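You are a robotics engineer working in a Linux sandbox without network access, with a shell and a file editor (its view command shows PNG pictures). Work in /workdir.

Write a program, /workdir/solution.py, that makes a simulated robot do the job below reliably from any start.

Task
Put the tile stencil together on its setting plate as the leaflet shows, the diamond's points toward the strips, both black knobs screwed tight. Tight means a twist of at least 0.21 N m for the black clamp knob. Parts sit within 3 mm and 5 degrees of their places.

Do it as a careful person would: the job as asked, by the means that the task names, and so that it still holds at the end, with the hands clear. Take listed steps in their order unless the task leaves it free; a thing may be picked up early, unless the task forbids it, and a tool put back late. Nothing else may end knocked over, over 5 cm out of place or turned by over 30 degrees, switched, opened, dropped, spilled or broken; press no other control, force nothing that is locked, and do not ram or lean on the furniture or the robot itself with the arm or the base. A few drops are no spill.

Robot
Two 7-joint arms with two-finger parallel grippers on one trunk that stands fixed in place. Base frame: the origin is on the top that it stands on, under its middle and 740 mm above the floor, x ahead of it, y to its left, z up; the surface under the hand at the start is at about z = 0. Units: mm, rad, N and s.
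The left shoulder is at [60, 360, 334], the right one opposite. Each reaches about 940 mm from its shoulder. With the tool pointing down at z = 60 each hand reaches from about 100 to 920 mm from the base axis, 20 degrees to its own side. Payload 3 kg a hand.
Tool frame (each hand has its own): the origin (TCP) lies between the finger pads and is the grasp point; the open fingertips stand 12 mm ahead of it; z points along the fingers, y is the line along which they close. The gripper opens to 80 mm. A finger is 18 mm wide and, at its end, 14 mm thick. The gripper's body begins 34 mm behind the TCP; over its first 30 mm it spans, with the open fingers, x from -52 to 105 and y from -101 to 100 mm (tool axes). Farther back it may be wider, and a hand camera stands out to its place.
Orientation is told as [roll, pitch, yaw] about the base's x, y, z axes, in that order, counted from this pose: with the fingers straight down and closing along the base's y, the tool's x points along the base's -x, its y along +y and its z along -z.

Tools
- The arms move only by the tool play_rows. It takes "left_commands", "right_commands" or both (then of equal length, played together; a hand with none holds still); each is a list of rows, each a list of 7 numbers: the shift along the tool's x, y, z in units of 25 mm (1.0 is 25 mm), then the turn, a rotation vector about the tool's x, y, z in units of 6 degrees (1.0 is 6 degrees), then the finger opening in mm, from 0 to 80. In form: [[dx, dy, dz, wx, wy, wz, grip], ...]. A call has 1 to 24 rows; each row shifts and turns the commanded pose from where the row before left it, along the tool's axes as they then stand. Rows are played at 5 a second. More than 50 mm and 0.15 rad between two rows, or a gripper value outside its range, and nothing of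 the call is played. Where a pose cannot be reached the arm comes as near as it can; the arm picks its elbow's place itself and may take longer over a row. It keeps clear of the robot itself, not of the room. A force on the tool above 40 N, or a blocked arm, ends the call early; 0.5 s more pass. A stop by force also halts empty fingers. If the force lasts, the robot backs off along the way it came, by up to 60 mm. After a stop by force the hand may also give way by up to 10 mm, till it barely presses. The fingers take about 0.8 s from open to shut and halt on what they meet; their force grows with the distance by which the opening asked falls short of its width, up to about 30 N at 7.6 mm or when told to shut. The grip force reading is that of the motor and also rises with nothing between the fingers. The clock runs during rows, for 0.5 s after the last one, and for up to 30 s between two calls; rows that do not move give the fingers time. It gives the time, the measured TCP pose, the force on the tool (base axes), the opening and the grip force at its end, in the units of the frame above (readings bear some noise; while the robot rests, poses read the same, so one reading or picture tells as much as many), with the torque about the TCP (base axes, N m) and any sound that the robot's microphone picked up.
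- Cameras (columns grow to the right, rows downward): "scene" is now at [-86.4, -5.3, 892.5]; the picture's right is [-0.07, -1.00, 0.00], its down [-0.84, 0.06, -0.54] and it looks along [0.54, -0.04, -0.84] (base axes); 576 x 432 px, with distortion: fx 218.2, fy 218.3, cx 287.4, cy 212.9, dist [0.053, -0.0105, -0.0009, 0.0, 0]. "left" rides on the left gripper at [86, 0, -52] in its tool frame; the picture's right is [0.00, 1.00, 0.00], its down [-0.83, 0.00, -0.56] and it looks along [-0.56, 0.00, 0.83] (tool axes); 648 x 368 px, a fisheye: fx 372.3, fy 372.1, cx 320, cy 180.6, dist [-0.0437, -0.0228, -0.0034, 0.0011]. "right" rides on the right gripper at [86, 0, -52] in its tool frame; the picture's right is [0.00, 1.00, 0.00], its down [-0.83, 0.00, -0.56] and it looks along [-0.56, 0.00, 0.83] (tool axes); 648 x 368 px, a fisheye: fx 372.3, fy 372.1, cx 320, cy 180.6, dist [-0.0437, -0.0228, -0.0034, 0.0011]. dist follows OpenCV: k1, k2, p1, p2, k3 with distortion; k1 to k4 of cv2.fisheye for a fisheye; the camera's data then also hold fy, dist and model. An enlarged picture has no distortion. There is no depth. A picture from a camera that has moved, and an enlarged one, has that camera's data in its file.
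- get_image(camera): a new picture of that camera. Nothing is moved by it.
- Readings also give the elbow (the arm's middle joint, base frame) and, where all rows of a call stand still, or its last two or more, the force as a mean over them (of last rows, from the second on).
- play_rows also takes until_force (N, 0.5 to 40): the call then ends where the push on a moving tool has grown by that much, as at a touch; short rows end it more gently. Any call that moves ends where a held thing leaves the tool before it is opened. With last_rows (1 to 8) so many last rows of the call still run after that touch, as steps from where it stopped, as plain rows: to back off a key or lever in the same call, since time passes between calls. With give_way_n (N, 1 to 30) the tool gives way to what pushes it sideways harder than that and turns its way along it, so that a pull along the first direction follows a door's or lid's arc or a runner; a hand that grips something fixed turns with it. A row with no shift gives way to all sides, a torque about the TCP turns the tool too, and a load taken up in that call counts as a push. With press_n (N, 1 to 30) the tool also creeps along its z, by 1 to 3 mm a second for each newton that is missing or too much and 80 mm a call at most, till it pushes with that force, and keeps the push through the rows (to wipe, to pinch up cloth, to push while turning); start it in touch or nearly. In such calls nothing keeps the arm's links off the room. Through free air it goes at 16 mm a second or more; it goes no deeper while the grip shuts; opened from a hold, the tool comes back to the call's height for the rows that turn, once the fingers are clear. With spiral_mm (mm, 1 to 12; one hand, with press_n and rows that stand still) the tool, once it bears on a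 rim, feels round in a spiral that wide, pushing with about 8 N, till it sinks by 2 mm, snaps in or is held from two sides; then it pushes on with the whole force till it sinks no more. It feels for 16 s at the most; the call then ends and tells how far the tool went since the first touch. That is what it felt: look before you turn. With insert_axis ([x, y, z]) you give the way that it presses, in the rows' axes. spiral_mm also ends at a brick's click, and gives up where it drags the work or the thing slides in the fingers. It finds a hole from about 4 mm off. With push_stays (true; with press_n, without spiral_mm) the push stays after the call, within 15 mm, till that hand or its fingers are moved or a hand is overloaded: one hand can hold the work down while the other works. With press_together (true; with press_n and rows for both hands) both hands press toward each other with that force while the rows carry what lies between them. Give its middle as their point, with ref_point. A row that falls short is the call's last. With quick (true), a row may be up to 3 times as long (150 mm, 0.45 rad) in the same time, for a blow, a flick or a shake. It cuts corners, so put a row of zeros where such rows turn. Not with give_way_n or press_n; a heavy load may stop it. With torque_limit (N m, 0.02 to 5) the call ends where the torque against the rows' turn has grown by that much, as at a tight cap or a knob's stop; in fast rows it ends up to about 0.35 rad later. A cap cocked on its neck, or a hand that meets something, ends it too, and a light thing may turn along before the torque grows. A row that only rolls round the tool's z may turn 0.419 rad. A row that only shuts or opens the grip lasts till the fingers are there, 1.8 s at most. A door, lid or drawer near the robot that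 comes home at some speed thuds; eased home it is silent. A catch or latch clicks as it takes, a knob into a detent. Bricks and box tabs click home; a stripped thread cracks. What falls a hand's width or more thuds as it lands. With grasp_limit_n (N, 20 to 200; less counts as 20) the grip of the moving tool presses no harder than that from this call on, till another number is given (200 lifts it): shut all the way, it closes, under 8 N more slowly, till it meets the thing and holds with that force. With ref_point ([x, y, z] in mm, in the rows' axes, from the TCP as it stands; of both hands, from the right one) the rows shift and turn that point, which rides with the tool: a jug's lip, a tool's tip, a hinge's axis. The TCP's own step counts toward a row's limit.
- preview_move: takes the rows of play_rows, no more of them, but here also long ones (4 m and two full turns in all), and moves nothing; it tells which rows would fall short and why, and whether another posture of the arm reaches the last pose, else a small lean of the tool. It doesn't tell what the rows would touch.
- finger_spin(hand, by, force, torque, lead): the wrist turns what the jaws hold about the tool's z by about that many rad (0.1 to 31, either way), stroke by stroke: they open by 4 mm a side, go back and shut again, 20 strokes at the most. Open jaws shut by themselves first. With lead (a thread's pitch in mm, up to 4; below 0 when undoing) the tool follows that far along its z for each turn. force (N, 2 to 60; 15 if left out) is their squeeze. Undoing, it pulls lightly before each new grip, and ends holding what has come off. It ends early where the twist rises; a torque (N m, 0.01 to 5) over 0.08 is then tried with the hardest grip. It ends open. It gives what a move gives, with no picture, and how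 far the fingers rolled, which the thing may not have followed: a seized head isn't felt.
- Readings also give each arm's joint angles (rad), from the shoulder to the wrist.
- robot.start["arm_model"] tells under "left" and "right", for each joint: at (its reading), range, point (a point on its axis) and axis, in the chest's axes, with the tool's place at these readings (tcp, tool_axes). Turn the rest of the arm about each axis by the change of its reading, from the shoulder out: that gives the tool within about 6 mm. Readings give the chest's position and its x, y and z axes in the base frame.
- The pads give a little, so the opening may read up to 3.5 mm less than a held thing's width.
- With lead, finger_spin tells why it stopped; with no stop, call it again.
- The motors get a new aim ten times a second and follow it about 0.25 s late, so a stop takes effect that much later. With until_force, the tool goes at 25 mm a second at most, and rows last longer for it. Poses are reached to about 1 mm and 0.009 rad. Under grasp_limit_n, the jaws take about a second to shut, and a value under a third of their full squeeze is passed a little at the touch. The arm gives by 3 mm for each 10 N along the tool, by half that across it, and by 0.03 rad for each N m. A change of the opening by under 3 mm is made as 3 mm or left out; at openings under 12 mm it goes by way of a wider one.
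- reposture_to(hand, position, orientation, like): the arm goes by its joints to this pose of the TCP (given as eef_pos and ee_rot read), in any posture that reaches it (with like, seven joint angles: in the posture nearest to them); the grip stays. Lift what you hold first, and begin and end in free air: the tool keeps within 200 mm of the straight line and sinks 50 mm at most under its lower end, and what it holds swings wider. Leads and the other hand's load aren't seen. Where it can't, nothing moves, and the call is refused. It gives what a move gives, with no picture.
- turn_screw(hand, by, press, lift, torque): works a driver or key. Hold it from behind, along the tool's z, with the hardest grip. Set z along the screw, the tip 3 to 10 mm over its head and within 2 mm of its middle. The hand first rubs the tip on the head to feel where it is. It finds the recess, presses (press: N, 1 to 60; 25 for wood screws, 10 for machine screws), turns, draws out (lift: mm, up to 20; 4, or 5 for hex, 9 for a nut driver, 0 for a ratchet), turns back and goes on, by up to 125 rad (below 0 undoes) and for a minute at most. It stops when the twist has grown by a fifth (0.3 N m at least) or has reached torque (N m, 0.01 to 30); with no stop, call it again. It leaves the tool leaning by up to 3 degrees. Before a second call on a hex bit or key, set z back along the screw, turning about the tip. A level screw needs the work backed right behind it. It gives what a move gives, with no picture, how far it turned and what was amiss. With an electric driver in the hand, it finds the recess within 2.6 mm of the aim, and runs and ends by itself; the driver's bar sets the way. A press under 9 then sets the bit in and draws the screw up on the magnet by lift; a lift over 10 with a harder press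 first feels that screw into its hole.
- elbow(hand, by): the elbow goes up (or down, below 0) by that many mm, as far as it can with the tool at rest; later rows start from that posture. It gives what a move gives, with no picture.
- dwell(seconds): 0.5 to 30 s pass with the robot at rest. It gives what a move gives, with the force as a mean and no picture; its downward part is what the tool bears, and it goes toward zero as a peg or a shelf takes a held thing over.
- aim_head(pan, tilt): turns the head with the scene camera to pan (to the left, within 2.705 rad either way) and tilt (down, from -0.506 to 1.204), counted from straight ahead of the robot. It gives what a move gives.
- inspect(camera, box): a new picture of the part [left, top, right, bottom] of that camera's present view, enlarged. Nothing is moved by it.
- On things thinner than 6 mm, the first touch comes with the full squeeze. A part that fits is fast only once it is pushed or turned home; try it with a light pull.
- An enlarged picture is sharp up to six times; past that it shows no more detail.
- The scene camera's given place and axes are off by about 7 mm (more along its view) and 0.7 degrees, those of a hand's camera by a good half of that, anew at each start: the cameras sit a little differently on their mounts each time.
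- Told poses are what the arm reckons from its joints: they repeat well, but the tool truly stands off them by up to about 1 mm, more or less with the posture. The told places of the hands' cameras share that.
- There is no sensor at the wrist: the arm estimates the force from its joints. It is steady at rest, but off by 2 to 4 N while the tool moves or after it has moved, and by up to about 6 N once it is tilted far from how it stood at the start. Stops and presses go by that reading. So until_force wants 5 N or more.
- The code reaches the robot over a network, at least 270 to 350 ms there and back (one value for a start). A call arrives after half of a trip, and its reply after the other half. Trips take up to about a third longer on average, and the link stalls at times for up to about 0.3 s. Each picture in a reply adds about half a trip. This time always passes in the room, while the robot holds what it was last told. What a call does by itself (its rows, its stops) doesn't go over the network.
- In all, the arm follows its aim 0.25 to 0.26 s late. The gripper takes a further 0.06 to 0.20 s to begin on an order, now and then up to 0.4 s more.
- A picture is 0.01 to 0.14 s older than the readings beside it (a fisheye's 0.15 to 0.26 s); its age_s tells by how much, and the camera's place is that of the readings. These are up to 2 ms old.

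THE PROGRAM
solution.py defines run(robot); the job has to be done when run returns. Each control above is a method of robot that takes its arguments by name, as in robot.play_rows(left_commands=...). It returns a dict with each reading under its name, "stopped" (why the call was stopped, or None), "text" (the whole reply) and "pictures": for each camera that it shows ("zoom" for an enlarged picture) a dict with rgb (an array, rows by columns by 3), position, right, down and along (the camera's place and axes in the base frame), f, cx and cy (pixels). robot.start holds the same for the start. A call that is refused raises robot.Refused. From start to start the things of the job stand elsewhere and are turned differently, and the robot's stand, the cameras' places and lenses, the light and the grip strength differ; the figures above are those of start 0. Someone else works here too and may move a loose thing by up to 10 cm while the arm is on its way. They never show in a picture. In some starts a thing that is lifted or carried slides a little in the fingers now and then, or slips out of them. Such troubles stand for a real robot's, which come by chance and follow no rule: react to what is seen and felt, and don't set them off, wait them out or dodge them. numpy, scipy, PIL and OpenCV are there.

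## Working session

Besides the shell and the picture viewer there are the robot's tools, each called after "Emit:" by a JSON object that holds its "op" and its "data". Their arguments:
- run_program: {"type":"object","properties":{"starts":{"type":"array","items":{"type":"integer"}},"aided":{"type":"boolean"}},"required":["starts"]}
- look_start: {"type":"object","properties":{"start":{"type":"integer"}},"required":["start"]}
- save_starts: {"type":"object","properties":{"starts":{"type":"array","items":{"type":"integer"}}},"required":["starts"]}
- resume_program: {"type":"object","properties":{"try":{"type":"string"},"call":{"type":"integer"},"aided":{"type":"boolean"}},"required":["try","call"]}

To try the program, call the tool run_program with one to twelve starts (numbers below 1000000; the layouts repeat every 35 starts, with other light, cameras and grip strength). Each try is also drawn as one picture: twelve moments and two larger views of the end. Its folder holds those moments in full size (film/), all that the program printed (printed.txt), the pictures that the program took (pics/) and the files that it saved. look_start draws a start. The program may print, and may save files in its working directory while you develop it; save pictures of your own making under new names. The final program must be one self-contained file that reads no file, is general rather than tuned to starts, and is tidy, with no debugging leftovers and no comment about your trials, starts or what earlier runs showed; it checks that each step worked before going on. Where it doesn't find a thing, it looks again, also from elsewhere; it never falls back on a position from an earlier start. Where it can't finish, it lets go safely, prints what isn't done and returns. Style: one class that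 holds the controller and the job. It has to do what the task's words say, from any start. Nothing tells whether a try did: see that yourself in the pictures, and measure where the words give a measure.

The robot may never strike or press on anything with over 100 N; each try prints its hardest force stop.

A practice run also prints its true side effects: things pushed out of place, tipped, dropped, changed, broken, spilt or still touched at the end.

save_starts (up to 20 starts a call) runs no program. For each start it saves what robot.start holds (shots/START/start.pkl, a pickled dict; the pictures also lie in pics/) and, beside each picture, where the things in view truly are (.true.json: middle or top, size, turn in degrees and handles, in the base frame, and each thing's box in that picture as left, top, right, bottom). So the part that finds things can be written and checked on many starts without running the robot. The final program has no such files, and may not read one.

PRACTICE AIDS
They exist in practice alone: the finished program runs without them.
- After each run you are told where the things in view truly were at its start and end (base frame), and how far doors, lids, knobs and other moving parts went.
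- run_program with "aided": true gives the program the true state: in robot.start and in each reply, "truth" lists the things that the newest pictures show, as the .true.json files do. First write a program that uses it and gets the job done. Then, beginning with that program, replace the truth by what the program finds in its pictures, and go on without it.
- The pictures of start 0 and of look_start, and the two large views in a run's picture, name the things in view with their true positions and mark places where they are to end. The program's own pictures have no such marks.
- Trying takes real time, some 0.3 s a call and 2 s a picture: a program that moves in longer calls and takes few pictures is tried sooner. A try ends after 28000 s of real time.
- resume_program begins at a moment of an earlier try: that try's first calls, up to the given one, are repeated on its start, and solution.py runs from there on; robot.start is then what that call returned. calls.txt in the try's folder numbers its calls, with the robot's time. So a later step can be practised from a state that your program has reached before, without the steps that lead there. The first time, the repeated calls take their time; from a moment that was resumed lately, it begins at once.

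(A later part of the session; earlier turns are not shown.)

```bash
cd /workdir && cat src/80_job.py
```

```text
    # ------------------------------------------------------------ taking and putting down

    def examine(self, kind, seat):
        """Picks the loose part that is easiest to take, and measures it and its neighbours from close by."""
        things = [t for t in self.loose(kind) if self.on_plate(t)] or self.loose(kind)
        for _ in range(3):
            plan = next(self.plans(things, seat), Record(thing=things[-1], hand=None, tool=None))
            thing, things = plan.thing, [plan.thing]
            view, expected = self.view_of(thing, plan.hand, plan.tool), centre_of(thing)
            self.locate(thing, view)
            if norm(centre_of(thing) - expected) < 25:
                break
        for other in self.resting(thing):
            near = norm(centre_of(other) - centre_of(thing)) < 90 + other.model.radius
            if near and other.kind in PARTS and 'strip' not in other.kind and not other.seat:
                self.observe(other, view)
        return thing

    def approach(self, thing, seat):
        """Brings a hand before a part and returns the plan for taking it, or None."""
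        for count, plan in zip(range(24), self.plans([thing], seat)):
            if count % 8 == 5:
                self.park(plan.hand)   # it comes back in its usual posture
            self.tried.append((plan.hand, plan.tool))
            self.arms[plan.hand].grip = width_in(thing.kind, plan.grasp) + STRADDLE
            if self.travel(plan.hand, backed(plan.tool, RUN_UP), [plan.tool, backed(raised(plan.tool, 20), 35)]):
                return plan
        return None

    def drag_clear(self, thing, seat):
        """Slides a part that the fingers cannot get round, with their tips on its top, to where they can."""
        points, centre = apply(thing.pose, thing.model.skin), centre_of(thing)
        top = np.r_[centre[:2], points[norm(points - centre, axis=1) < 25, 2].max()]
        yaws = yaw_of(thing.pose) + np.radians((90, 270, 180, *ROUND))
        for shift in self.slides(thing, seat):
            for hand, lean, yaw in itertools.product(self.hands_for(top), (0, -0.4, 0.4, -0.75), yaws):
                tool = backed(tool_at(top, yaw, lean), FINGERTIP)
                cost = sum(self.tool_cost(hand, raised(t, 3), 0, self.resting(thing)) for t in (tool, shift @ tool))
                self.arms[hand].grip = 0.0
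                if cost < np.inf and self.travel(hand, raised(tool, 25), [tool, shift @ tool]):
                    self.feel(hand, raised(tool, -8), 6.0)
                    self.play(hand, [shift @ self.arms[hand].at], stride=5, press_n=8, insert_axis=down_of(tool))
                    self.arms[hand].at, thing.pose = self.told_pose(hand), shift @ thing.pose
                    return self.move(hand, [raised(self.arms[hand].at, 45)], stride=12)
        raise RuntimeError(f'found no way to take the {thing.kind}')

    def skim(self, hand):
        """Brings the fingertips, which are nearly down, to just over the ground."""
        arm = self.arms[hand]
        if self.play(hand, [raised(arm.at, -7)], stride=1.5, until_force=6.0):
            return
        self.move(hand, [raised(arm.at, 0.5)], rest=2)

    def shut_on(self, hand, thing, grasp):
        if not EMPTY < self.set_grip(hand, 0.0) < width_in(thing.kind, grasp) + 3.5:
            raise RuntimeError(f'the fingers missed the {thing.kind}')
        self.arms[hand].load, self.arms[hand].hold = thing, inv(grasp)

    def is_holding(self, hand):
        return bool(self.arms[hand].load) and self.state[hand + '_opening'] > EMPTY

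    def take(self, plan):
        hand, arm, thing = plan.hand, self.arms[plan.hand], plan.thing
        self.move(hand, [backed(plan.tool, 30)], stride=15, rest=1)
        if self.feel(hand, plan.tool) > 3:
            raise RuntimeError(f'the fingers met something on the way to the {thing.kind}')
        if by_edges(thing.kind, plan.grasp):
            self.skim(hand)
        self.shut_on(hand, thing, inv(thing.pose) @ arm.at)
        gauged = 'strip' not in thing.kind or can_seat(thing.kind, plan.grasp)
        if gauged and 'strip' in thing.kind:
            self.gauge_strip(hand)
        things = self.resting()
        height = next((h for h in (14, 24, 34) if load_gap(thing.model, raised(thing.pose, h), things) > 4), 44)
        lifted = raised(arm.at, height)
        self.move(hand, stops_along(arm.at, [lifted], 5)[1:] + [backed(lifted, 35)], stride=12, rest=2)
        if gauged:
            self.measure_hold(hand, self.look(hand))

    def fit_strip(self, view, sinks=(0,)):
        """Fits a held strip. The hand's camera sees it edge-on, so how far it has sunk is tried step by step."""
        arm, others, fits = self.arms[view.hand], obstacles(self.resting()), {}
        for sink in sinks:
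            place = view.tool @ arm.first_hold @ pose(-Z * sink)
            sigma = covariance(place, (0.6, 0.5, 0.1, 0.008, 0.001, 0.008))
            fits[sink] = measure(arm.load.model, place, view, others, 1.5, sigma)
        sink = max(sinks, key=lambda sink: fits[sink].met + 0.08 * (sink == 0))
        arm.first_hold = arm.first_hold @ pose(-Z * sink)
        return fits[sink]

    def gauge_strip(self, hand):
        """Measures how a strip sits in the fingers while it still stands, so that its height is known."""
        arm, view = self.arms[hand], self.look(hand)
        centre = arm.load.model.centre
        change = offset(arm.hold, inv(view.tool) @ arm.load.pose, centre) * (1, 0, 1, 0, 1, 0)
        arm.first_hold = nudged(arm.hold, change, apply(arm.hold, centre))
        arm.hold = arm.first_hold = inv(view.tool) @ self.fit_strip(view).pose

    def measure_hold(self, hand, view):
        """Measures how the part sits in the fingers."""
        arm, thing = self.arms[hand], self.arms[hand].load
        if not self.is_holding(hand):
            raise RuntimeError(f'the {thing.kind} slipped out of the fingers')
        place = view.tool @ arm.hold
        if 'strip' in thing.kind:
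            found = self.fit_strip(view, (0, 3, 6, 9, 12))
        else:
            others = obstacles(self.resting())
            sigma = covariance(view.tool, (4, 1.5, 4, 0.03, 0.2, 0.05))
            found = measure(thing.model, place, view, others, 3, sigma, 0.1)
            for x, z, angle in itertools.product((0, -6, 6), (0, 6), (0, -0.1, 0.1, -0.25, 0.25, -0.5, 0.5)):
                if found.score < 0.55:
                    slid = view.tool @ pose((x, 0, z), turn(Y * angle)) @ arm.hold
                    other = measure(thing.model, slid, view, others, 4, sigma, 0.1)
                    found = other if other.score > found.score + 0.05 else found
        if found.score < 0.3 and found.met < 0.43:
            raise RuntimeError(f'the {thing.kind} is not seen in the fingers')
        spin = yaw_of(inv(place) @ found.pose) if thing.kind in ('ring', 'knob') else 0.0
        thing.pose = found.pose @ flat(0, 0, 0, -spin)
        arm.hold = inv(view.tool) @ thing.pose

    def withdraw(self, hand, opening):
        """Opens the fingers no wider than needed and draws the hand back."""
        tool = self.arms[hand].at
        self.set_grip(hand, min(80.0, opening))
        self.move(hand, stops_along(tool, [backed(tool, 24)], 8)[1:] + [backed(tool, 55)], stride=16)

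    def let_go(self, hand):
        arm, thing = self.arms[hand], self.arms[hand].load
        thing.pose = canonical(thing.kind, arm.at @ arm.hold)
        arm.load = None
        self.withdraw(hand, self.state[hand + '_opening'] + 13)

    def put_down(self, hand):
        """Puts the held part down where it can be taken afresh, or else right below the hand."""
        arm, thing = self.arms[hand], self.arms[hand].load
        tool = self.best_rest(hand, thing, inv(arm.hold), {})[1]
        if tool is None or not self.travel(hand, raised(tool, 25), [tool]):
            tool = raised(arm.at, -self.over_ground(apply(arm.at @ arm.hold, thing.model.corners)).min())
        self.feel(hand, raised(tool, -5), 6.0)
        self.let_go(hand)

    def hand_over(self, giver):
        """Passes a strip that is held by its edges to the other hand, which takes it by its faces."""
        taker, side = ('right', -1) if giver == 'left' else ('left', 1)
        thing, held = self.arms[giver].load, inv(self.arms[giver].hold)
        grasp = tool_at((-55 * np.sign(held[0, 3]), 0, HEIGHT), np.pi * (held[0, 3] < 0))
        slant = pose(rotation=turn(-X * side * np.pi / 4)) @ flat(0, 0, 0, np.pi * (held[1, 2] * side < 0))
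        spots = itertools.product((370, 430), (0, -90), (130, 180, 230), np.radians(range(-120, 121, 15)))
        places, things = [flat(*spot) @ slant for spot in spots], self.resting()
        costs = [self.tool_cost(taker, p @ grasp, 40, things) + self.tool_cost(giver, p @ held, 40, things)
                 + (p[1, 3] + p[2, 3] + side * (p @ (held - grasp))[1] @ (0, 0, -200, 1)) / 100 for p in places]
        for choice in np.argsort(costs)[:6]:
            tool = places[choice] @ grasp
            if self.travel(giver, places[choice] @ held):
                self.arms[taker].grip = 40.0
                if self.travel(taker, backed(tool, RUN_UP), [tool]):
                    break
        else:
            raise RuntimeError(f'found no way to hand the {thing.kind} over')
        self.feel(taker, tool)
        self.shut_on(taker, thing, grasp)
        self.arms[giver].load = None
        self.withdraw(giver, HEIGHT + 25)
        return taker

    # ------------------------------------------------------------ seating

    def measure_base(self, base, view):
        """Measures the plate, or the frame on it; tells whether it is where it was thought to be."""
        others = obstacles(t for t in self.things if t is not base)
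        found = measure(base.model, base.pose, view, others, 3, (3, 3, 0.5, 0.003, 0.003, 0.03))
        there = found.met > 0.42 and found.count > 50
        if there:
            self.shift_assembly(base, found.pose)
        return there

    def line_up(self, hand, local):
        """Brings the held part just over its seat by sight; tells whether hold and seat stayed as planned."""
        arm = self.arms[hand]
        thing, planned = arm.load, arm.hold
        base, entry = self.base_for(thing.kind), PARTS[thing.kind].entry
        for glance in range(6):
            view = self.look(hand)
            self.measure_hold(hand, view)
            if not self.measure_base(base, view):
                self.move(hand, [raised(arm.at, 110)], stride=20, rest=2)
                self.refind_plate(self.look(hand))
                return False
            if not alike(planned, arm.hold, 3, 0.06):
                return False
            misses = corner_misses(thing.model, thing.pose, base.pose @ local)
            if np.abs(misses[:, :2]).max() < 0.4 + 0.08 * glance and misses[:, 2].max() < entry + 5:
                break
            tool = base.pose @ local @ inv(arm.hold)
            detour = [raised(arm.at, 3)] if misses[:, 2].min() < entry + 5 else []
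            self.move(hand, detour + [raised(tool, entry + 6), raised(tool, entry + 2.5)], stride=8, rest=2)
        return True

    def skirt(self, hand, goal):
        """Carries a small part round the frame to the side of its seat, so that it cannot fall into a wrong cell."""
        arm, frame = self.arms[hand], self.thing('frame').pose
        start, end = (complex(*(inv(frame) @ tool @ arm.hold)[:2, 3]) for tool in (arm.at, goal))
        corner = max((1 + 1j, 1 - 1j, -1 + 1j, -1 - 1j), key=lambda corner: (corner / start).real)
        sweep = np.angle((end if abs(end) > 20 else corner) / start)
        for bearing in np.linspace(sweep, 0, 1 + round(abs(sweep) / 0.8))[::-1]:
            spot = 140 * np.exp(1j * bearing) * start / abs(start) - end
            self.travel(hand, pose(frame[:3, :2] @ (spot.real, spot.imag)) @ goal)

    def feel_round(self, hand, goal):
        """Lets the held part feel for its hole; returns how far over the goal the tool is then."""
        arm = self.arms[hand]
        self.play(hand, [], rest=5, press_n=9, spiral_mm=3, insert_axis=down_of(arm.at))
        arm.at = self.told_pose(hand)
        return arm.at[2, 3] - goal[2, 3]

    def insert(self, hand, seat):
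        """Lowers the held part into a seat; tells whether that can be done as it is held."""
        arm = self.arms[hand]
        thing, part, base = arm.load, PARTS[arm.load.kind], self.base_for(arm.load.kind)
        for attempt in range(4):
            _, local, release = self.best_seating(hand, thing, inv(arm.hold), seat, {})
            if local is None:
                return False
            tool = base.pose @ local @ inv(arm.hold)
            if thing.model.radius < 30 and not self.on_plate(thing):
                self.skirt(hand, raised(tool, part.entry + 20))
            if not self.travel(hand, raised(tool, part.entry + 20), [raised(tool, release)]):
                return False
            if not self.line_up(hand, local):
                continue
            tool = base.pose @ local @ inv(arm.hold)
            short = self.feel(hand, raised(tool, release))
            if short > part.slack and attempt and self.is_holding(hand):
                short = self.feel_round(hand, raised(tool, release))
            if not self.is_holding(hand):
                raise RuntimeError(f'the {thing.kind} slipped out of the fingers')
            if short < part.slack:
                return True
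            self.move(hand, [raised(arm.at, tool[2, 3] + part.entry + 8 - arm.at[2, 3])], stride=5)
        raise RuntimeError(f'the {thing.kind} would not go in')

    def screw(self, hand, knob):
        """Turns the knob between the fingers until it is tight."""
        arm = self.arms[hand]
        arm.load = None
        for _ in range(5):
            self.state = self.robot.finger_spin(hand=hand, by=31, force=20, torque=TWIST, lead=1.0)
            arm.at, arm.grip = self.told_pose(hand), self.state[hand + '_opening']
            if self.state['stopped']:
                break
        knob.tight = 'rose to the torque' in str(self.state['stopped'])
        self.withdraw(hand, PARTS['knob'].width + 13)

    def reach_over(self, hand, thing, tools, opening, height):
        """Brings the hand over the first of the poses that it can come down to, and returns that pose."""
        self.arms[hand].grip = opening
        for tool in tools:
            if self.tool_cost(hand, raised(tool, height), opening, self.resting(thing)) < np.inf:
                if self.travel(hand, raised(tool, height + 25), [tool]):
                    return tool
        raise RuntimeError(f'found no way to the {thing.kind} in its seat')

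    def tighten(self, knob, home):
        """Takes a knob that sits on its stud, and screws it down."""
        hand = min(self.hands_for(home[:3, 3]), key=lambda hand: self.cramp(hand, home))
        height = np.clip(knob.pose[2, 3] - home[2, 3], 0, PARTS['knob'].slack)
        tools = [tool_at(home[:3, 3] + Z * (KNOB_TOP + height), yaw) for yaw in np.radians(ROUND)]
        tools.sort(key=lambda tool: apart(tool, self.arms[hand].at)[1])
        self.feel(hand, self.reach_over(hand, knob, tools, PARTS['knob'].width + STRADDLE, 0))
        self.screw(hand, knob)

    def press_home(self, hand, thing, home):
        """Presses a part down with the fingertips, and turns the diamond true; tells whether they got down."""
        part, top = PARTS[thing.kind], thing.model.corners[:, 2].max()
        twist = yaw_of(inv(home) @ thing.pose) if thing.kind == 'diamond' else 0.0
        across, opening = (90, 60.0) if 'strip' in thing.kind else (0, part.width - 22.0)
        slope = inv(home)[:2, :3] @ thing.pose[:3, 2]
        yaws = sorted(np.radians(part.yaws) + np.radians(across), key=lambda yaw: -abs(slope @ turn(Z * yaw)[:2, 1]))
        tools = [home @ tool_at(Z * (top + FINGERTIP), yaw + twist) for yaw in yaws]
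        tool = self.reach_over(hand, thing, tools, opening, 4)
        short = self.feel(hand, raised(tool, -3), 12.0) - 3
        if abs(twist) > 0.03:
            self.play(hand, [self.arms[hand].at @ flat(0, 0, 0, twist)], press_n=8)
        self.arms[hand].at = self.told_pose(hand)
        self.move(hand, [raised(self.arms[hand].at, 30)], stride=10)
        return short < 1.8

    def home_of(self, thing, seat):
        """Of a seat's equivalent poses, the one that is nearest to the part's."""
        return min((self.base_for(thing.kind).pose @ local for local in seat), key=lambda p: apart(p, thing.pose)[1])

    def measure_in_seat(self, thing, seat, view):
        """Measures a part that should be in a seat: whether it is there, its height over it and its turn."""
        self.measure_base(self.base_for(thing.kind), view)
        home = self.home_of(thing, seat)
        others = obstacles(self.resting(thing))
        sigma = covariance(home, (0.8, 0.6, 4, 0.005 if 'strip' in thing.kind else 0.05, 0.05, 0.1))
        starts = [home, home @ flat(0, 0, 0, yaw_of(inv(home) @ thing.pose))]
        for height, pitch in itertools.product((4, 8, 13), (0, 1, -1) if thing.model.radius > 50 else (0,)):
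            starts.append(home @ pose(Z * height, turn(Y * pitch * height / 80)))
        fits = [measure(thing.model, start, view, others, 3, sigma) for start in starts]
        best = max(fits, key=lambda found: found.score * (1.15 if found is fits[0] else 1))
        there = best.score > 0.35
        return Record(there=there, pose=best.pose, home=home, share=best.share,
                      height=corner_misses(thing.model, best.pose, home)[:, 2].max(),
                      twist=abs(yaw_of(inv(home) @ best.pose)) * (thing.kind == 'diamond'))

    def confirm(self, thing, seat, hand=None, tool=None):
        """Checks that a part is down in a seat, and presses or screws it home where it is not."""
        thing.seat, pressed = None, False
        for attempt in range(4):
            view = self.view_of(thing, hand, tool)
            seen = self.measure_in_seat(thing, seat, view)
            if not seen.there:   # glare may hide it from one side
                view = self.view_of(thing, hand, earlier=view)
                seen = self.measure_in_seat(thing, seat, view)
            if not seen.there:
                break
            thing.pose = seen.pose
            down = seen.height < (3.5 if pressed else 2.0)
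            if down and seen.twist < 0.05 and (thing.tight or thing.kind != 'knob'):
                thing.pose, thing.seat = seen.pose if thing.kind == 'frame' else seen.home, seat
                break
            if attempt == 3 or thing.kind == 'frame' or (attempt and not pressed and thing.kind != 'knob'):
                break
            if thing.kind == 'knob':
                self.tighten(thing, seen.home)
            else:
                pressed = self.press_home(view.hand, thing, seen.home)
        return thing.seat is not None

    def review(self):
        """Looks over all that sits in the frame, and sees to any part that has come up again."""
        view = self.gaze(centre_of(self.thing('frame')))
        parts = [t for t in self.things if t.seat and t.kind != 'frame']
        for thing, seen in [(t, self.measure_in_seat(t, t.seat, view)) for t in parts if view]:
            if not seen.there or seen.height > 2.5 or seen.twist > 0.06:
                self.confirm(thing, thing.seat)

    # ------------------------------------------------------------ the job

    def install(self, kind, seat):
        """One try at filling a seat. A part that cannot be seated as it is held is put down to be taken afresh."""
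        fallen, self.fallen = self.fallen, None
        if fallen and not self.check_on(fallen):
            self.survey()
        if self.is_missing(kind):
            self.search(kind)
        thing = self.examine(kind, seat)
        for other in self.open_seats(kind):
            if alike(self.home_of(thing, other), thing.pose, 10, 0.8) and self.confirm(thing, other):
                return
        plan = self.approach(thing, seat)
        if plan is None:
            return self.drag_clear(thing, seat)
        hand = plan.hand
        self.take(plan)
        if 'strip' in kind and self.state[hand + '_opening'] > HEIGHT - 2 and abs(plan.grasp[0, 3]) > 25:
            return self.put_down(self.hand_over(hand))
        if not self.insert(hand, seat):
            return self.put_down(hand)
        tool = self.arms[hand].at
        if kind == 'knob':
            thing.pose = self.home_of(thing, seat)
            self.screw(hand, thing)
        else:
            self.let_go(hand)
        if not self.confirm(thing, seat, hand, tool):
            raise RuntimeError(f'the {kind} did not go home')

    def free_hand(self, hand):
        """Puts down what a hand still holds, and draws it back from the work."""
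        arm = self.arms[hand]
        if self.is_holding(hand):
            self.play(hand, [raised(arm.at, 25)], stride=6)
            return self.put_down(hand)
        if arm.load:
            self.fallen, arm.load = arm.load, None
            self.fallen.pose = arm.at @ arm.hold
            floor = (PLATE_TOP + HEIGHT) * (self.on_plate(self.fallen) and self.fallen.kind != 'frame')
            height = self.over_ground(apply(self.fallen.pose, self.fallen.model.corners)).min()
            self.fallen.pose = raised(self.fallen.pose, floor - height)
        if not arm.parked and arm.at[2, 3] < 110:
            opening = self.state[hand + '_opening']
            self.withdraw(hand, opening + 13 * (opening > arm.grip + 1))

    def attempt(self, action, *arguments):
        """Carries out an action; tells whether it went without a setback. After one, the hands are freed."""
        try:
            action(*arguments)
            return True
        except (RuntimeError, ValueError, self.robot.Refused) as setback:
            print(f'Setback: {setback}')
        for hand in HANDS * 2 if action != self.free_hand else ():
            self.attempt(self.free_hand, hand)
        return False

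    def next_step(self):
        return next(((kind, seat) for kind in PARTS for seat in self.open_seats(kind)), None)

    def assemble(self):
        """Works through the leaflet until all is done or one kind of part has had its tries."""
        tries = {kind: 12 + 4 * len(part.seats) for kind, part in PARTS.items()}
        setbacks, reviewed = 0, False
        while self.next_step():
            kind, seat = self.next_step()
            if kind == 'handle' and not reviewed:
                reviewed = True
                self.attempt(self.review)
                continue
            if not tries[kind]:
                return
            tries[kind] -= 1
            setbacks = 0 if self.attempt(self.install, kind, seat) else setbacks + 1
            if setbacks and setbacks % 2 == 0 and not self.fallen:
                self.attempt(self.survey)

    def run(self):
        if any(self.attempt(self.find_bench) for _ in range(4)):
            self.assemble()
        for hand in HANDS * 2:
            self.attempt(self.park, hand)
        for kind in PARTS:
            if self.open_seats(kind):
                print(f'Not done: {len(self.open_seats(kind))} x {kind}')


def run(robot):
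    StencilJob(robot).run()
```

```bash
cd /workdir && cat src/70_plan.py; cat hard.py; cat t41.py
```

```text
    # ------------------------------------------------------------ planning

    def tool_cost(self, hand, tool, opening, things):
        """What it costs to bring the hand to a pose along its own axis; infinite where it cannot be done."""
        arm, room = self.arms[hand], self.trunk_gap(tool)
        joints = posture(arm, tool) if room > 0 else None
        if joints is None or solve(arm, backed(tool, 70), joints) is None:
            return np.inf
        ground, gap = self.gaps(tool, opening, things, RUN_UP)
        if min(ground, gap) < 0.8:
            return np.inf
        margin = np.minimum(joints - arm.limits[:, 0], arm.limits[:, 1] - joints)
        strain = np.maximum(0, 1 - margin / (0.3, 0.3, 0.3, 0.2, 0.3, 0.2, 0.6)).sum() + 2 * max(0, 1 - joints[3])
        return 2 / ground + 4 / gap + 2 * strain + 2 * max(0, 1 - room / 25) + abs(joints[2])

    def cramp(self, hand, place):
        """What it costs to screw at a place so near the arm's base that the arm is folded up."""
        return 6 * ramp(norm(place[:2, 3] - self.arms[hand].points[0, :2]), 400, 320)

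    def release_height(self, hand, part, tool, things):
        """The cost of bringing a held part down as far as the fingers can go, and its height over the seat then."""
        def is_free(height):
            return min(self.gaps(raised(tool, height), part.width + 2, things)) > 1.5

        low, high = 0.0, part.release
        if tilt_of(tool) < STEEP or not is_free(high):
            return np.inf, 0.0
        if is_free(low):
            high = low
        while high - low > 0.5:
            low, high = (low, (low + high) / 2) if is_free((low + high) / 2) else ((low + high) / 2, high)
        return self.tool_cost(hand, raised(tool, high + 3), part.width + 2, things), high

    def best_seating(self, hand, thing, grasp, seat, memory):
        """The best way to bring a part, held so, to its seat: the cost, its pose there and the height of release."""
        things, best = self.resting(thing), (np.inf, None, 0)
        for local in seat if can_seat(thing.kind, grasp) else ():
            place = self.base_for(thing.kind).pose @ local
            key = hand, *np.rint((place @ grasp) * 20).flat
            if key not in memory:
                memory[key] = self.release_height(hand, PARTS[thing.kind], place @ grasp, things)
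            cost, lift = memory[key]
            if thing.kind == 'frame':
                cost += 3 * abs(place[0, 0])
            if thing.kind == 'knob':
                cost += self.cramp(hand, place)
            if thing.kind in ('ring', 'knob'):
                cost += 0.2 * np.arccos(np.clip(-(place @ grasp)[0, 0], -1, 1))
            if cost < best[0]:
                best = cost, local, lift
        return best

    def free_spots(self, thing):
        """The places on the board, in easy reach, with the most room for a part."""
        board = self.thing('board')
        taken = [apply(t.pose, t.model.edge) for t in self.resting(thing) if t.kind != 'leaflet']
        places = [board.pose @ flat(x, y, BOARD_TOP) for x in range(-90, 121, 30) for y in range(-360, 361, 30)]
        places = [place for place in places
                  if min(norm(place[:2, 3] - arm.points[0, :2]) for arm in self.arms.values()) > 290
                  and np.abs(apply(inv(self.thing('plate').pose), place[:3, 3])).max() > 105]
        spots = np.array(places)[:, :2, 3]
        room = cKDTree(np.concatenate(taken)[:, :2]).query(spots)[0] - thing.model.radius
        cost = 0.03 * norm(spots - thing.pose[:2, 3], axis=1) + 0.05 * np.abs(spots[:, 0] - board.pose[0, 3])
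        return [places[i] for i in np.argsort(cost - np.minimum(room, 50))[:3]]

    def best_rest(self, hand, thing, grasp, memory):
        """The best way to put a part, held so, down within easy reach: the cost and the tool's pose."""
        things, opening, best = self.resting(thing), width_in(thing.kind, grasp) + 14, (np.inf, None)
        if id(thing) not in memory:
            memory[id(thing)] = self.free_spots(thing)
        level_pads = turn(Z * np.arctan2(grasp[0, 1], grasp[1, 1]))
        if 'strip' in thing.kind:
            up = unit(-grasp[:3, 2] * (0, 1, 1))
            up = turn(X * 0.33 * (up[2] < -0.5)) @ up   # upside down, it is left leaning, so that it falls flat
            level_pads = np.array([X, np.cross(up, X), up])
        rests = [(cost, turn(Y * side * np.radians(tilt)) @ level_pads)
                 for tilt, cost in PARTS[thing.kind].rests.items() for side in ((1, -1) if tilt else (1,))]
        rests.append((20, thing.pose[:3, :3]))
        for (cost, stance), spot, yaw in itertools.product(rests, memory[id(thing)], np.arange(8) * np.pi / 4):
            if cost >= best[0]:
                break
            place = spot @ pose(rotation=turn(Z * yaw) @ stance)
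            place = raised(place, BOARD_TOP - apply(place, thing.model.corners)[:, 2].min())
            tool = place @ grasp
            if tilt_of(tool) < STEEP:
                continue
            key = hand, 'rest', *np.rint(tool * 20).flat
            if key not in memory:
                drop = np.clip(2 - self.gaps(tool, opening, [])[0], 0, 10 if stance[2, 2] < -0.5 else 4)
                memory[key] = drop + self.tool_cost(hand, raised(tool, drop), opening, things)
            cost += memory[key] + 3 * abs(place[0, 0] if 'strip' in thing.kind else place[0, 2] * (place[2, 2] < 0.7))
            if cost < best[0] and load_gap(thing.model, place, things) > 5:
                best = cost, tool
        return best

    def slides(self, thing, seat):
        """Level shifts that take a part, clear of the others, to where it can be picked up; lengthwise ones first."""
        things, start = [t for t in self.resting(thing) if t.kind != 'holder'], thing.pose
        room = min(2.0, load_gap(thing.model, start, things) - 1)
        for eighth, distance in itertools.product((0, 4, 2, 6, 1, 3, 5, 7), () if self.on_plate(thing) else (45, 70)):
            shift = turn(Z * (yaw_of(start) + eighth * np.pi / 4)) @ X * distance
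            places = [pose(shift * share) @ start for share in np.linspace(0, 1, 12)]
            level = np.ptp([self.over_ground(apply(place, thing.model.centre)) for place in places]) < 1
            if level and all(load_gap(thing.model, place, things) > room for place in places):
                thing.pose = places[-1]
                takable = any(self.plans([thing], seat))
                thing.pose = start
                if takable:
                    yield pose(shift)

    def plans(self, things, seat):
        """Ways to fetch one of these parts toward a seat, the best first."""
        yield from self.ranked(things, seat, proper_grasps)
        yield from self.ranked(things, seat, makeshift_grasps)

    def ranked(self, things, seat, grasps):
        """Works out the cost of each grasp stage by stage, only as far as it may still be the best."""
        queue, memory = [], {}
        for thing in things:
            for grasp, cost in grasps(thing):
                tool = thing.pose @ grasp
                for hand, arm in self.arms.items() if tilt_of(tool) > STEEP else ():
                    distance, angle = apart(arm.at, tool)
                    effort = 3.0 if arm.parked else min(1.0, distance / 150 + angle) + 0.1 * angle
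                    plan = Record(thing=thing, hand=hand, grasp=grasp, tool=tool, stage='take')
                    queue.append((cost + effort + np.pi - tilt_of(tool), len(queue), plan))
        heapq.heapify(queue)
        while queue:
            cost, order, plan = heapq.heappop(queue)
            if plan.stage == 'take':
                opening = width_in(plan.thing.kind, plan.grasp) + STRADDLE
                extra = self.tool_cost(plan.hand, plan.tool, opening, self.resting())
                if extra < np.inf and self.gaps(plan.tool, opening - STRADDLE, self.resting(plan.thing))[1] < 0:
                    extra = np.inf   # the fingers would shut on something else
                extra += 3 * sum(hand == plan.hand and alike(tool, plan.tool, 8, 0.2) for hand, tool in self.tried)
                plan.stage = 'seat' if grasps is proper_grasps else 'ready'
            elif plan.stage == 'seat':
                extra = self.best_seating(plan.hand, plan.thing, plan.grasp, seat, memory)[0]
                plan.stage, extra = ('ready', extra) if extra < np.inf else ('rest', 12)
            elif plan.stage == 'rest':
                extra = self.best_rest(plan.hand, plan.thing, plan.grasp, memory)[0]
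                plan.stage = 'ready'
            else:
                extra = np.inf
                yield plan
            if extra < np.inf:
                heapq.heappush(queue, (cost + extra, order, plan))
from t15 import *
R=np.radians
def scene(s):
    st=pickle.load(open('shots/0/start.pkl','rb'));j=StencilJob(Record(start=st))
    for h in HANDS: j.arms[h].parked=True;j.arms[h].at=forward(j.arms[h],READY)[0];j.state[h+'_joint angles']=READY
    def add(k,x,y,z,yaw=0,tilt=0,seat=False):
        m=MODELS[k];p=pose((0,0,0),turn(Z*R(yaw))@turn(X*R(tilt)));p[:3,3]=np.array((x,y,z))-p[:3,:3]@m.centre
        t=new_thing(k,p);j.things.append(t)
        if seat: t.seat=j.open_seats(k)[0]
        return t
    def fill(kinds):
        for k in kinds:
            for seat in list(j.open_seats(k)):
                t=new_thing(k,j.base_for(k).pose@seat[0]);t.seat=seat;j.things.append(t)
    def holders(x0,y):
        for i in range(4): j.things.append(new_thing('holder',flat(x0+55*i,y,12,R(90))))
    if s in (26,33):
        add('board',303,150,6);add('plate',*((363,139,19,1) if s==26 else (314,204,19,2)));fill(['frame']);holders(198,415)
        j.things.append(new_thing('leaflet',flat(495,150,0)))
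        add('brass strip',198,415,23,90);add('copper strip',253,415,23,90);add('copper strip',308,415,23,90)
        if s==26:
            add('handle',428,415,37,90)
            for p in ((151,-123,23),(230,-105,23),(187,30,23),(111,-50,11)): add('ring',*p)
            add('diamond',220,-261,23,105);add('knob',155,-228,21.5);add('knob',98,-204,9.5)
        else:
            add('handle',516,399,31,174)
            for p in ((253,-20,23),(112,1,11),(243,-92,23),(111,-74,11)): add('ring',*p)
            add('diamond',119,-129,15.5,-170,90);add('knob',188,-284,21.5);add('knob',118,-183,9.5)
    if s==28:
        add('board',353,50,6);add('plate',395,110,19,-1);fill(['frame','brass strip','copper strip','ring']);holders(248,315)
        add('diamond',171,-337,11,3);add('knob',201,-282,21.5);add('knob',322,-290,21.5)
    if s==32:
        add('board',353,0,6);add('plate',396,-50,19,-1);fill(['frame','brass strip','copper strip','ring']);holders(248,265)
        add('diamond',164,-389,15.5,102,90);add('knob',190,-433,9.5);add('knob',315,-236,21.5)
    return j
if __name__=='__main__':
  for s in map(int,sys.argv[1:]):
    j=scene(s)
    for kind in PARTS:
        for th in j.loose(kind):
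            if norm(centre_of(th)[:2])>500 and 'strip' not in kind: continue
            t=time.time();p=next(j.plans([th],PARTS[kind].seats[-1]),None)
            print(s,short(th),short(p)[-95:] if p else None,round(time.time()-t,1),flush=True)
        if kind!='knob': j.things=[t for t in j.things if t.kind!=kind or t.seat]
from t15 import *
d=load('36:152',78);j=job(d)
k=j.thing('diamond');print(short(k))
f=j.sightings(k,d.view,25)[0];print(f.score,f.met,f.share,vars(f).keys() if hasattr(f,'__dict__') else '')
t=time.time()
for p in itertools.islice(j.plans([k],j.open_seats('diamond')[0]),6): print(short(p),round(width_in('diamond',p.grasp),1),round(time.time()-t,1))
d=load('36:149',95);j=job(d)
k=min((t for t in j.things if t.kind=='knob'),key=lambda t:t.pose[0,3]);k.seat=None
k.pose=flat(103.7,-261.2,0,0.3)
def tr(h,g,o=()): print('travel',h,short(g),[short(x) for x in o],round(time.time()-t,1)); return False
j.travel=tr;t=time.time()
try: j.drag_clear(k,j.open_seats('knob')[0])
except RuntimeError as e: print(e,time.time()-t)
```

```bash
cd /workdir && sed -n 20,175p src/60_ctrl.py; ls runs | tail -15; ls runs/042_start30
```

```text
                tints=[],                                            # of the board, in that camera's pictures
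                load=None, hold=None, first_hold=None)               # the held part and its pose in the tool's axes
        self.things = []             # all that is known to be on the table
        self.tried = []              # the grasps so far, so that the next try differs
        self.fallen = None           # a part that has just left the fingers
        self.scene_fix = np.eye(4)   # corrects the told pose of the scene camera

    # ------------------------------------------------------------ the world as it is known

    def thing(self, kind):
        return next((t for t in self.things if t.kind == kind), None)

    def base_for(self, kind):
        return self.thing('plate' if kind == 'frame' else 'frame')

    def loose(self, kind):
        return [t for t in self.resting() if t.kind == kind and t.seat is None]

    def on_plate(self, thing):
        return np.abs(apply(inv(self.thing('plate').pose), centre_of(thing))[:2]).max() < 105

    def open_seats(self, kind):
        return [seat for seat in PARTS[kind].seats if not any(t.seat is seat for t in self.things)]

    def homes(self, kind):
        """The poses of a kind of part in its open seats."""
        base = self.base_for(kind)
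        return [base.pose @ seat[0] for seat in self.open_seats(kind) if base]

    def is_missing(self, kind):
        return len(self.loose(kind)) < len(self.open_seats(kind))

    def forget(self, thing):
        self.things = [t for t in self.things if t is not thing]

    def resting(self, *apart_from):
        """The things that are in no hand."""
        excluded = [*apart_from, *(arm.load for arm in self.arms.values())]
        return [t for t in self.things if not any(t is other for other in excluded)]

    def over_ground(self, points):
        """The heights of points over the board, or over the table beside it."""
        board = self.thing('board')
        if board is None:
            return points[..., 2]
        inside = (np.abs(apply(inv(board.pose), points)[..., :2]) < board.model.corners.max(0)[:2]).all(-1)
        return points[..., 2] - BOARD_TOP * inside

    def gaps(self, tool, opening, things, run_up=0.0):
        """How far the hand stays from the ground and from things, when it comes along its own axis."""
        boxes = hand_boxes(opening)
        boxes[:, 2, 0] -= run_up
        corners = apply(tool, box_corners(boxes))
        low, high = corners.min(0) - 16, corners.max(0) + 16
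        clouds = [np.full((1, 3), 1e4)]
        for thing in things:
            centre = centre_of(thing)
            if norm(centre - np.clip(centre, low, high)) < thing.model.radius:
                cloud = thing.model.edge if thing.kind == 'board' else thing.model.cloud
                cloud = cloud[cloud @ thing.pose[2, :3] > low[2] - thing.pose[2, 3]]
                clouds.append(apply(inv(tool) @ thing.pose, cloud))
        return min(16.0, self.over_ground(corners).min()), min(16.0, box_distance(np.concatenate(clouds), boxes))

    def trunk_gap(self, tool):
        """How much room the hand has toward the arms' bases, the head's pole and the walls."""
        heights = np.arange(0, 400, 10.0)
        posts = [(*arm.points[0, :2], 105) for arm in self.arms.values()] + [(0, 0, 50)]
        gaps = [box_distance(apply(inv(tool), np.outer(heights, Z) + (x, y, 0)), np.array(HAND_BODY)) - radius
                for x, y, radius in posts]
        wrist, hand = backed(tool, 300)[:2, 3], apply(tool, box_corners(np.array(HAND_BODY)))[:, :2]
        return min(ROOM - 30 - np.abs(wrist).max(), ROOM - np.abs(hand).max(), *gaps)

    # ------------------------------------------------------------ moving

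    def told_pose(self, hand):
        rotation = Rotation.from_euler('xyz', self.state[hand + '_ee_rot']).as_matrix()
        return pose(self.state[hand + '_eef_pos'], rotation @ TOOL_DOWN)

    def joints(self, hand):
        return np.array(self.state[hand + '_joint angles'])

    def play(self, hand, path, stride=40.0, rest=0, **options):
        """Moves the tool through the poses of a path; tells whether it got to the end."""
        arm = self.arms[hand]
        stops = stops_along(arm.at, path, stride)
        stops += stops[-1:] * rest
        for first in range(0, len(stops) - 1, 24):
            batch = stops[first:first + 25]
            self.state = self.robot.play_rows(**{hand + '_commands': rows_through(batch, arm.grip)}, **options)
            distance, angle = apart(self.told_pose(hand), batch[-1])
            if self.state['stopped'] or distance > 6 or angle > 0.06:
                arm.at = self.told_pose(hand)
                return False
            arm.at = batch[-1]
        return True

    def move(self, hand, path, **options):
        if not self.play(hand, path, **options):
            raise RuntimeError(f"the {hand} arm did not get through: {self.state['stopped']}")

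    def feel(self, hand, goal, force=8.0):
        """Moves slowly and stops at a touch; returns how far short of the goal the tool is then."""
        self.play(hand, [goal], stride=2.5, until_force=force)
        return apart(self.told_pose(hand), goal)[0]

    def set_grip(self, hand, opening):
        self.arms[hand].grip = opening
        self.play(hand, [], rest=3)
        return self.state[hand + '_opening']

    def in_reach(self, hand, path):
        stops = [self.arms[hand].at, *thinned(np.array(path[:-3] or path[:1]), 20), *path[-3:]]
        reply = self.robot.preview_move(**{hand + '_commands': rows_through(stops, self.arms[hand].grip)})
        return not any('short' in key for key in reply)

    def reposture(self, hand, joints):
        """Takes the arm to a posture by way of the folded one, in which it keeps off the walls."""
        for step in (FOLDED, joints) if np.abs(joints - self.joints(hand)).max() > 0.5 else ():
            goal = forward(self.arms[hand], step)[0]
            angles = Rotation.from_matrix(goal[:3, :3] @ TOOL_DOWN).as_euler('xyz')
            self.state = self.robot.reposture_to(hand=hand, position=goal[:3, 3].tolist(),
                                                 orientation=angles.tolist(), like=step.tolist())
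            self.arms[hand].at, self.arms[hand].parked = self.told_pose(hand), True
            if self.state['stopped']:
                raise RuntimeError(f"the {hand} arm did not get through: {self.state['stopped']}")

    def route(self, hand, goal):
        """A path to the goal that takes the hand and its load over everything, or None."""
        arm, things = self.arms[hand], self.resting()

        def is_free(tool):
            if min(self.gaps(tool, arm.grip, things)) < 14:
                return False
            return not arm.load or load_gap(arm.load.model, tool @ arm.hold, things) > 12

        def lifted(tool, rise):
            """Near its base the arm can only lift the tool by taking it outward too."""
            outward = unit((tool[:3, 3] - arm.points[0]) * (1, 1, 0))
            tools = [pose(rise * (Z + share * outward)) @ tool for share in (0, 0.5, 1)]
            return next((tool for tool in tools if posture(arm, tool) is not None), tools[0])

        for height in (0, 70, 90, 110, 140, 180, 240, 320):
            ends = [lifted(tool, max(0, height - tool[2, 3])) for tool in (arm.at, goal)]
            if not all(map(is_free, ends)):
                continue
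            first, last = solve(arm, ends[0], self.joints(hand)), posture(arm, ends[1])
            if first is None or last is None:
                continue
            arc = [forward(arm, joints)[0] for joints in np.linspace(first, last, 25)]
            count = int(np.ceil(sum(np.max(np.divide(apart(a, b), (36, 0.125))) for a, b in zip(arc, arc[1:]))))
            arc = [forward(arm, joints)[0] for joints in np.linspace(first, last, count + 1)[1:-1]]
            chord = np.linspace(ends[0][:3, 3], ends[1][:3, 3], count + 1)[1:-1]
            for pull in (0, 0.5, 1):
                path = [pose((spot - tool[:3, 3]) * (pull, pull, 1)) @ tool for tool, spot in zip(arc, chord)]
                if all(is_free(tool) and self.trunk_gap(tool) > 0 for tool in path):
                    if not pull or all(posture(arm, tool) is not None for tool in path):
039_start162
039_start163
039_start164
040_start152
041_start149
042_start25
042_start26
042_start27
042_start28
042_start29
042_start30
042_start31
042_start32
042_start33
042_start34
calls.txt
film
film.png
pics
printed.txt
solution.py
```

```bash
cd /workdir && cat runs/042_start30/printed.txt; grep -n -i "finger_spin" runs/042_start30/calls.txt | cut -c1-400; grep -rh -i "finger_spin" runs/0[3-4]*/printed.txt | cut -c1-300 | sed -E 's/[0-9.]+/N/g' | sort | uniq -c | sort -rn | head -20; ls runs/039_start162; cat ev.sh lg.sh
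```

```text
Setback: the fingers missed the ring
Setback: the fingers met something on the way to the ring
Setback: the knob did not go home
Setback: the right arm did not get through: stopped in row 12 (right hand): the force on the tool passed its limit at 40 N (the readings are from after the stop); the commanded pose is now the measured one
Setback: the right arm did not get through: stopped in row 4 (right hand): the force on the tool passed its limit at 54 N (the readings are from after the stop); the commanded pose is now the measured one
Setback: the right arm did not get through: stopped in row 4 (right hand): the force on the tool passed its limit at 54 N (the readings are from after the stop); the commanded pose is now the measured one
Setback: found no way to look at the knob
Setback: the knob would not go in
Setback: the knob would not go in
Setback: the knob would not go in
Setback: the knob would not go in
Setback: the knob would not go in
Setback: the knob would not go in
Setback: the knob would not go in
Setback: the knob would not go in
Setback: the knob would not go in
Setback: the knob would not go in
Setback: the knob would not go in
Setback: the knob would not go in
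Setback: the knob would not go in
Setback: the knob would not go in
Setback: the knob would not go in
Setback: the knob would not go in
Setback: the knob would not go in
Setback: the knob would not go in
Not done: 2 x knob
437:437 835.1 s finger_spin
438:438 897.4 s finger_spin
439:439 963.1 s finger_spin
459:459 1020.6 s finger_spin
486:486 1105.2 s finger_spin
calls.txt
film
film.png
log.txt
look001.pkl
look002.pkl
look003.pkl
look004.pkl
look005.pkl
look006.pkl
look007.pkl
look008.pkl
look009.pkl
look010.pkl
look011.pkl
look012.pkl
look013.pkl
look014.pkl
look015.pkl
look016.pkl
look017.pkl
look018.pkl
look019.pkl
look020.pkl
look021.pkl
look022.pkl
look023.pkl
look024.pkl
look025.pkl
look026.pkl
look027.pkl
look028.pkl
look029.pkl
look030.pkl
look031.pkl
look032.pkl
look033.pkl
look034.pkl
look035.pkl
look036.pkl
look037.pkl
look038.pkl
look039.pkl
look040.pkl
look041.pkl
look042.pkl
look043.pkl
look044.pkl
look045.pkl
look046.pkl
look047.pkl
look048.pkl
look049.pkl
look050.pkl
look051.pkl
look052.pkl
look053.pkl
look054.pkl
look055.pkl
look056.pkl
look057.pkl
look058.pkl
look059.pkl
look060.pkl
look061.pkl
look062.pkl
look063.pkl
look064.pkl
look065.pkl
look066.pkl
look067.pkl
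look068.pkl
look069.pkl
look070.pkl
look071.pkl
look072.pkl
look073.pkl
look074.pkl
look075.pkl
look076.pkl
look077.pkl
look078.pkl
look079.pkl
look080.pkl
look081.pkl
look082.pkl
look083.pkl
look084.pkl
look085.pkl
look086.pkl
look087.pkl
look088.pkl
look089.pkl
look090.pkl
look091.pkl
look092.pkl
look093.pkl
look094.pkl
look095.pkl
look096.pkl
look097.pkl
look098.pkl
look099.pkl
pics
printed.txt
solution.py
#!/bin/bash
# ev.sh run:start  = events only
r=$(printf "%03d_start%s" ${1%:*} ${1#*:})
grep -E "PROVOKED|held thing left|= hand_over|drag_clear [a-z]* ?[a-z]*\(|search [a-z]|RAISED|= locate.*(err [3-9]|err [1-9][0-9]| t[1-9][0-9]+$)|measure_twice|passed its limit|Traceback|ValueError|feel_round|press_home [lr]|tighten knob|REFUSED" /workdir/runs/$r/log.txt | grep -Ev "(travel|insert|install|line_up|examine|measure_hold) RAISED.*(left the tool)|(insert|install|line_up|examine|take) RAISED.*(seen in|not where)|install RAISED.*(no way|missed|met some|not go in|through)" | awk -v a=${2:-0} -v b=${3:-99999} '$1+0>=a && $1+0<=b' | sed -E 's/ +/ /g; s/brass strip/B/g; s/copper strip/C/g; s/RAISED (Setback|RuntimeError)//; s/; the commanded.*//; s/\[[0-9.]+s\]//; s/play_rows stopped in//; s/(\.[0-9])([,) ])/\2/g' | cut -c1-${W:-110}
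#!/bin/bash
# lg.sh run:start t0 t1 [exclude-regex]
r=$(printf "%03d_start%s" ${1%:*} ${1#*:})
awk -v a=$2 -v b=$3 '$1+0>=a && $1+0<=b' /workdir/runs/$r/log.txt | grep -Ev "${4:-zzzz}" | sed -E 's/ +/ /g; s/ -> None//; s/\[[0-9]+\.\.[^]]*\]//; s/\[\([^]]*\)\]//; s/brass strip/B/g; s/copper strip/C/g; s/measure_hold (left|right)/mh/; s/measure_base [a-z]*\([^)]*\)/mb/; s/(look (left|right) -> view[0-9]+ call [0-9]+).*q/\1 q/' | cut -c1-${W:-170}
```

```bash
cd /workdir && cat hooks.py | head -80; cat stub.py; cat inject.py
```

```text
# dev only: logs what the job does to log.txt and keeps its pictures with the world state
import core as K, numpy as np, pickle, time, functools, traceback, copy, os
from core import *
np.set_printoptions(suppress=True,linewidth=200,precision=2)
LOG=None;DEPTH=[0];JOB=[None];N=[0]
def log(*a):
    global LOG
    if LOG is None: LOG=open('log.txt','a')
    c=JOB[0].state['clock'] if JOB[0] is not None and hasattr(JOB[0],'state') else 0
    print(f'{c:6.1f}','  '*DEPTH[0]+' '.join(str(x) for x in a),file=LOG,flush=True)
def D(T): return f'({T[0,3]:.1f},{T[1,3]:.1f},{T[2,3]:.1f} y{np.degrees(yaw_of(T)):.1f} t{np.degrees(tilt_of(T)):.1f})'
def short(x):
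    if isinstance(x,np.ndarray) and x.shape==(4,4): return D(x)
    if isinstance(x,Record):
        if hasattr(x,'model'): return x.kind+D(x.pose)
        if hasattr(x,'grasp'): return f'plan[{x.hand} {short(x.thing)} tool{D(x.tool)} grasp{D(x.grasp)}]'
        if hasattr(x,'score'): return f'score {x.score:.2f} '+(D(x.pose) if x.pose is not None else '')
        if hasattr(x,'there'): return f'there {x.there} h{x.height:.1f} tw{np.degrees(x.twist):.1f}'
        if hasattr(x,'rgb'): return f'view{getattr(x,"n","")}'
        return 'R'
    if isinstance(x,(list,tuple)): return '['+(','.join(short(y) for y in x) if len(x)<3 else f'{len(x)}..'+short(x[-1]))+']'
    if isinstance(x,float): return f'{x:.2f}'
    return str(x)
def wrap(name,after=None,enter=False,quiet=False):
    f=getattr(K.StencilJob,name,None)
    if f is None: return
    @functools.wraps(f)
    def g(self,*a,**k):
        JOB[0]=self;ALL.clear();t=time.process_time();args=' '.join(short(x) for x in a)
        if enter: log(name,args);DEPTH[0]+=1
        try: r=f(self,*a,**k)
        except Exception as e:
            if enter: DEPTH[0]-=1
            log(name,'RAISED',repr(e));raise
        if enter: DEPTH[0]-=1
        t=time.process_time()-t
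        x=after(self,r,*a) if after else ''
        if quiet: return r
        if not enter or r is not None or x: log('=' if enter else '',name,'' if enter else args,'->',short(r),x or '',f'[{t:.1f}s]' if t>1 else '')
        return r
    setattr(K.StencilJob,name,g)
class Spy:
    def __init__(s,r): s._r=r;s.start=r.start;s.Refused=r.Refused;s.calls=0;s.pic=None;s.truth=None
    def __getattr__(s,n):
        f=getattr(s._r,n)
        def g(**k):
            s.calls+=1
            try: r=f(**k)
            except s.Refused as e: log('#',s.calls,n,'REFUSED',e);raise
            if r.get('pictures'): s.pic=r['pictures'];s.truth=r.get('truth')
            if n=='preview_move' and 'every row' not in r['text']: log('#',s.calls,'preview',r['text'][:170])
            elif r.get('stopped') or n=='finger_spin': log('#',s.calls,n,str(r.get('stopped'))[:110],'|',r['text'].split('clock')[0][:500].replace('\n',' ') if n=='finger_spin' else '',[(k,v) for k,v in r.items() if not k.startswith(('left_','right_','chest','head')) and k not in('text','pictures','clock','stopped','truth')] if n=='finger_spin' else '')
            elif r.get('sound') or 'sound' in r['text']: log('#',s.calls,n,[l for l in r['text'].split('\n') if 'sound' in l])
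            return r
        return g
def snapshot(j): return dict(things=[(t.kind,t.pose.copy(),t.seat is not None) for t in j.things],arms={h:dict(tints=list(a.tints),mount=a.mount,hold=a.hold,first_hold=a.first_hold,load=next((i for i,t in enumerate(j.things) if t is a.load),None),grip=a.grip,parked=a.parked,at=a.at) for h,a in j.arms.items()},scene_fix=j.scene_fix)
def after_look(j,v,hand):
    N[0]+=1;v.n=N[0]
    pickle.dump(dict(snapshot(j),hand=hand,pic=j.robot.pic[hand],opening=j.state[hand+'_opening'],truth=j.robot.truth,call=j.robot.calls),open(f'look{N[0]:03d}.pkl','wb'))
    return f'call {j.robot.calls} tool{D(v.tool)} q{j.joints(hand)} F{j.state[hand+"_ft_force"]}'
def install():
    for n in ('find_bench','examine','approach','take','put_down','insert','screw','install','hand_over','press_home','search','survey','tighten','confirm','review','line_up','drag_clear','skim'): wrap(n,enter=True)
    wrap('calibrate',lambda j,r,h:f'mount {j.arms[h].mount[:3,3]} {turn_of(j.arms[h].mount)*1000} plate {D(j.thing("plate").pose)}',True)
    wrap('take_stock',lambda j,r,v:'; '.join(short(t) for t in j.things))
    wrap('look',after_look)
    wrap('travel');wrap('observe',lambda j,r,t,*a:short(t));wrap('sightings',lambda j,r,t,*a:short(r[0])+f' sh{r[0].share:.2f}');wrap('locate',lambda j,r,t,*a:short(t)+TW[0]+truth_of(j,t),True);wrap('feel',lambda j,r,h,*a:f'at{D(j.arms[h].at)} F{j.state[h+"_ft_force"]}');wrap('set_grip');wrap('reposture',quiet=True);wrap('feel_round',lambda j,r,h,*a:j.state['text'].split('clock')[0][:300]);wrap('gauge_strip',lambda j,r,h:f'hold{D(j.arms[h].hold)} {LAST[0]}');wrap('measure_in_seat',lambda j,r,*a:'scores '+' '.join(f'{x.score:.2f}' for x in ALL)+f' sh{r.share:.2f}')
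    wrap('measure_hold',lambda j,r,h,v:f'hold{D(j.arms[h].hold)} world{D(j.arms[h].load.pose)} {LAST[0]}')
    wrap('measure_base',lambda j,r,b,*a:short(b)+' '+LAST[0])
    m=K.measure
    def measure(*a,**k):
        r=m(*a,**k);ALL.append(r);b=max(ALL,key=lambda r:r.score);LAST[0]=f'n{len(ALL)} met {b.met:.2f} col {b.colour:.2f} sh {b.share:.2f}';return r
    K.measure=measure
    m2=K.measure_twice
    def measure_twice(*a):
        r=m2(*a);log('measure_twice',short(r));return r
    K.measure_twice=measure_twice
NAME={'setting plate':'plate','stencil frame':'frame','brass ring':'ring','copper diamond':'diamond','stencil handle':'handle','black clamp knob':'knob'}
TW=['']
def truth_of(j,t):
    tr=[x for x in j.robot.truth or [] if NAME.get(x['name'],x['name'])==t.kind]
import sys
sys.path.insert(0,'/workdir')
from hooks import run
import sys
sys.path.insert(0,'/workdir')
import os
import hooks, core as K
from core import *
import pickle
def make(path,fix=None):
    def find_bench(j):
        cwd=os.getcwd();os.chdir('/workdir')
        import lk
        d=lk.load(*path);os.chdir(cwd)
        for k,p,pl in d.things:
            t=new_thing(k,p);j.things.append(t)
            if pl: t.seat=min(j.open_seats(k),key=lambda s:apart(j.base_for(k).pose@s[0],p)[0]);t.tight=True
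        j.arms[d.view.hand].mount=inv(d.view.tool@CAMERA)@d.view.camera
        j.arms[d.view.hand].tints=[d.view.wood]*5
        for h in HANDS: j.arms[h].parked=h!=d.view.hand
        if fix: fix(j)
    K.StencilJob.find_bench=find_bench
```

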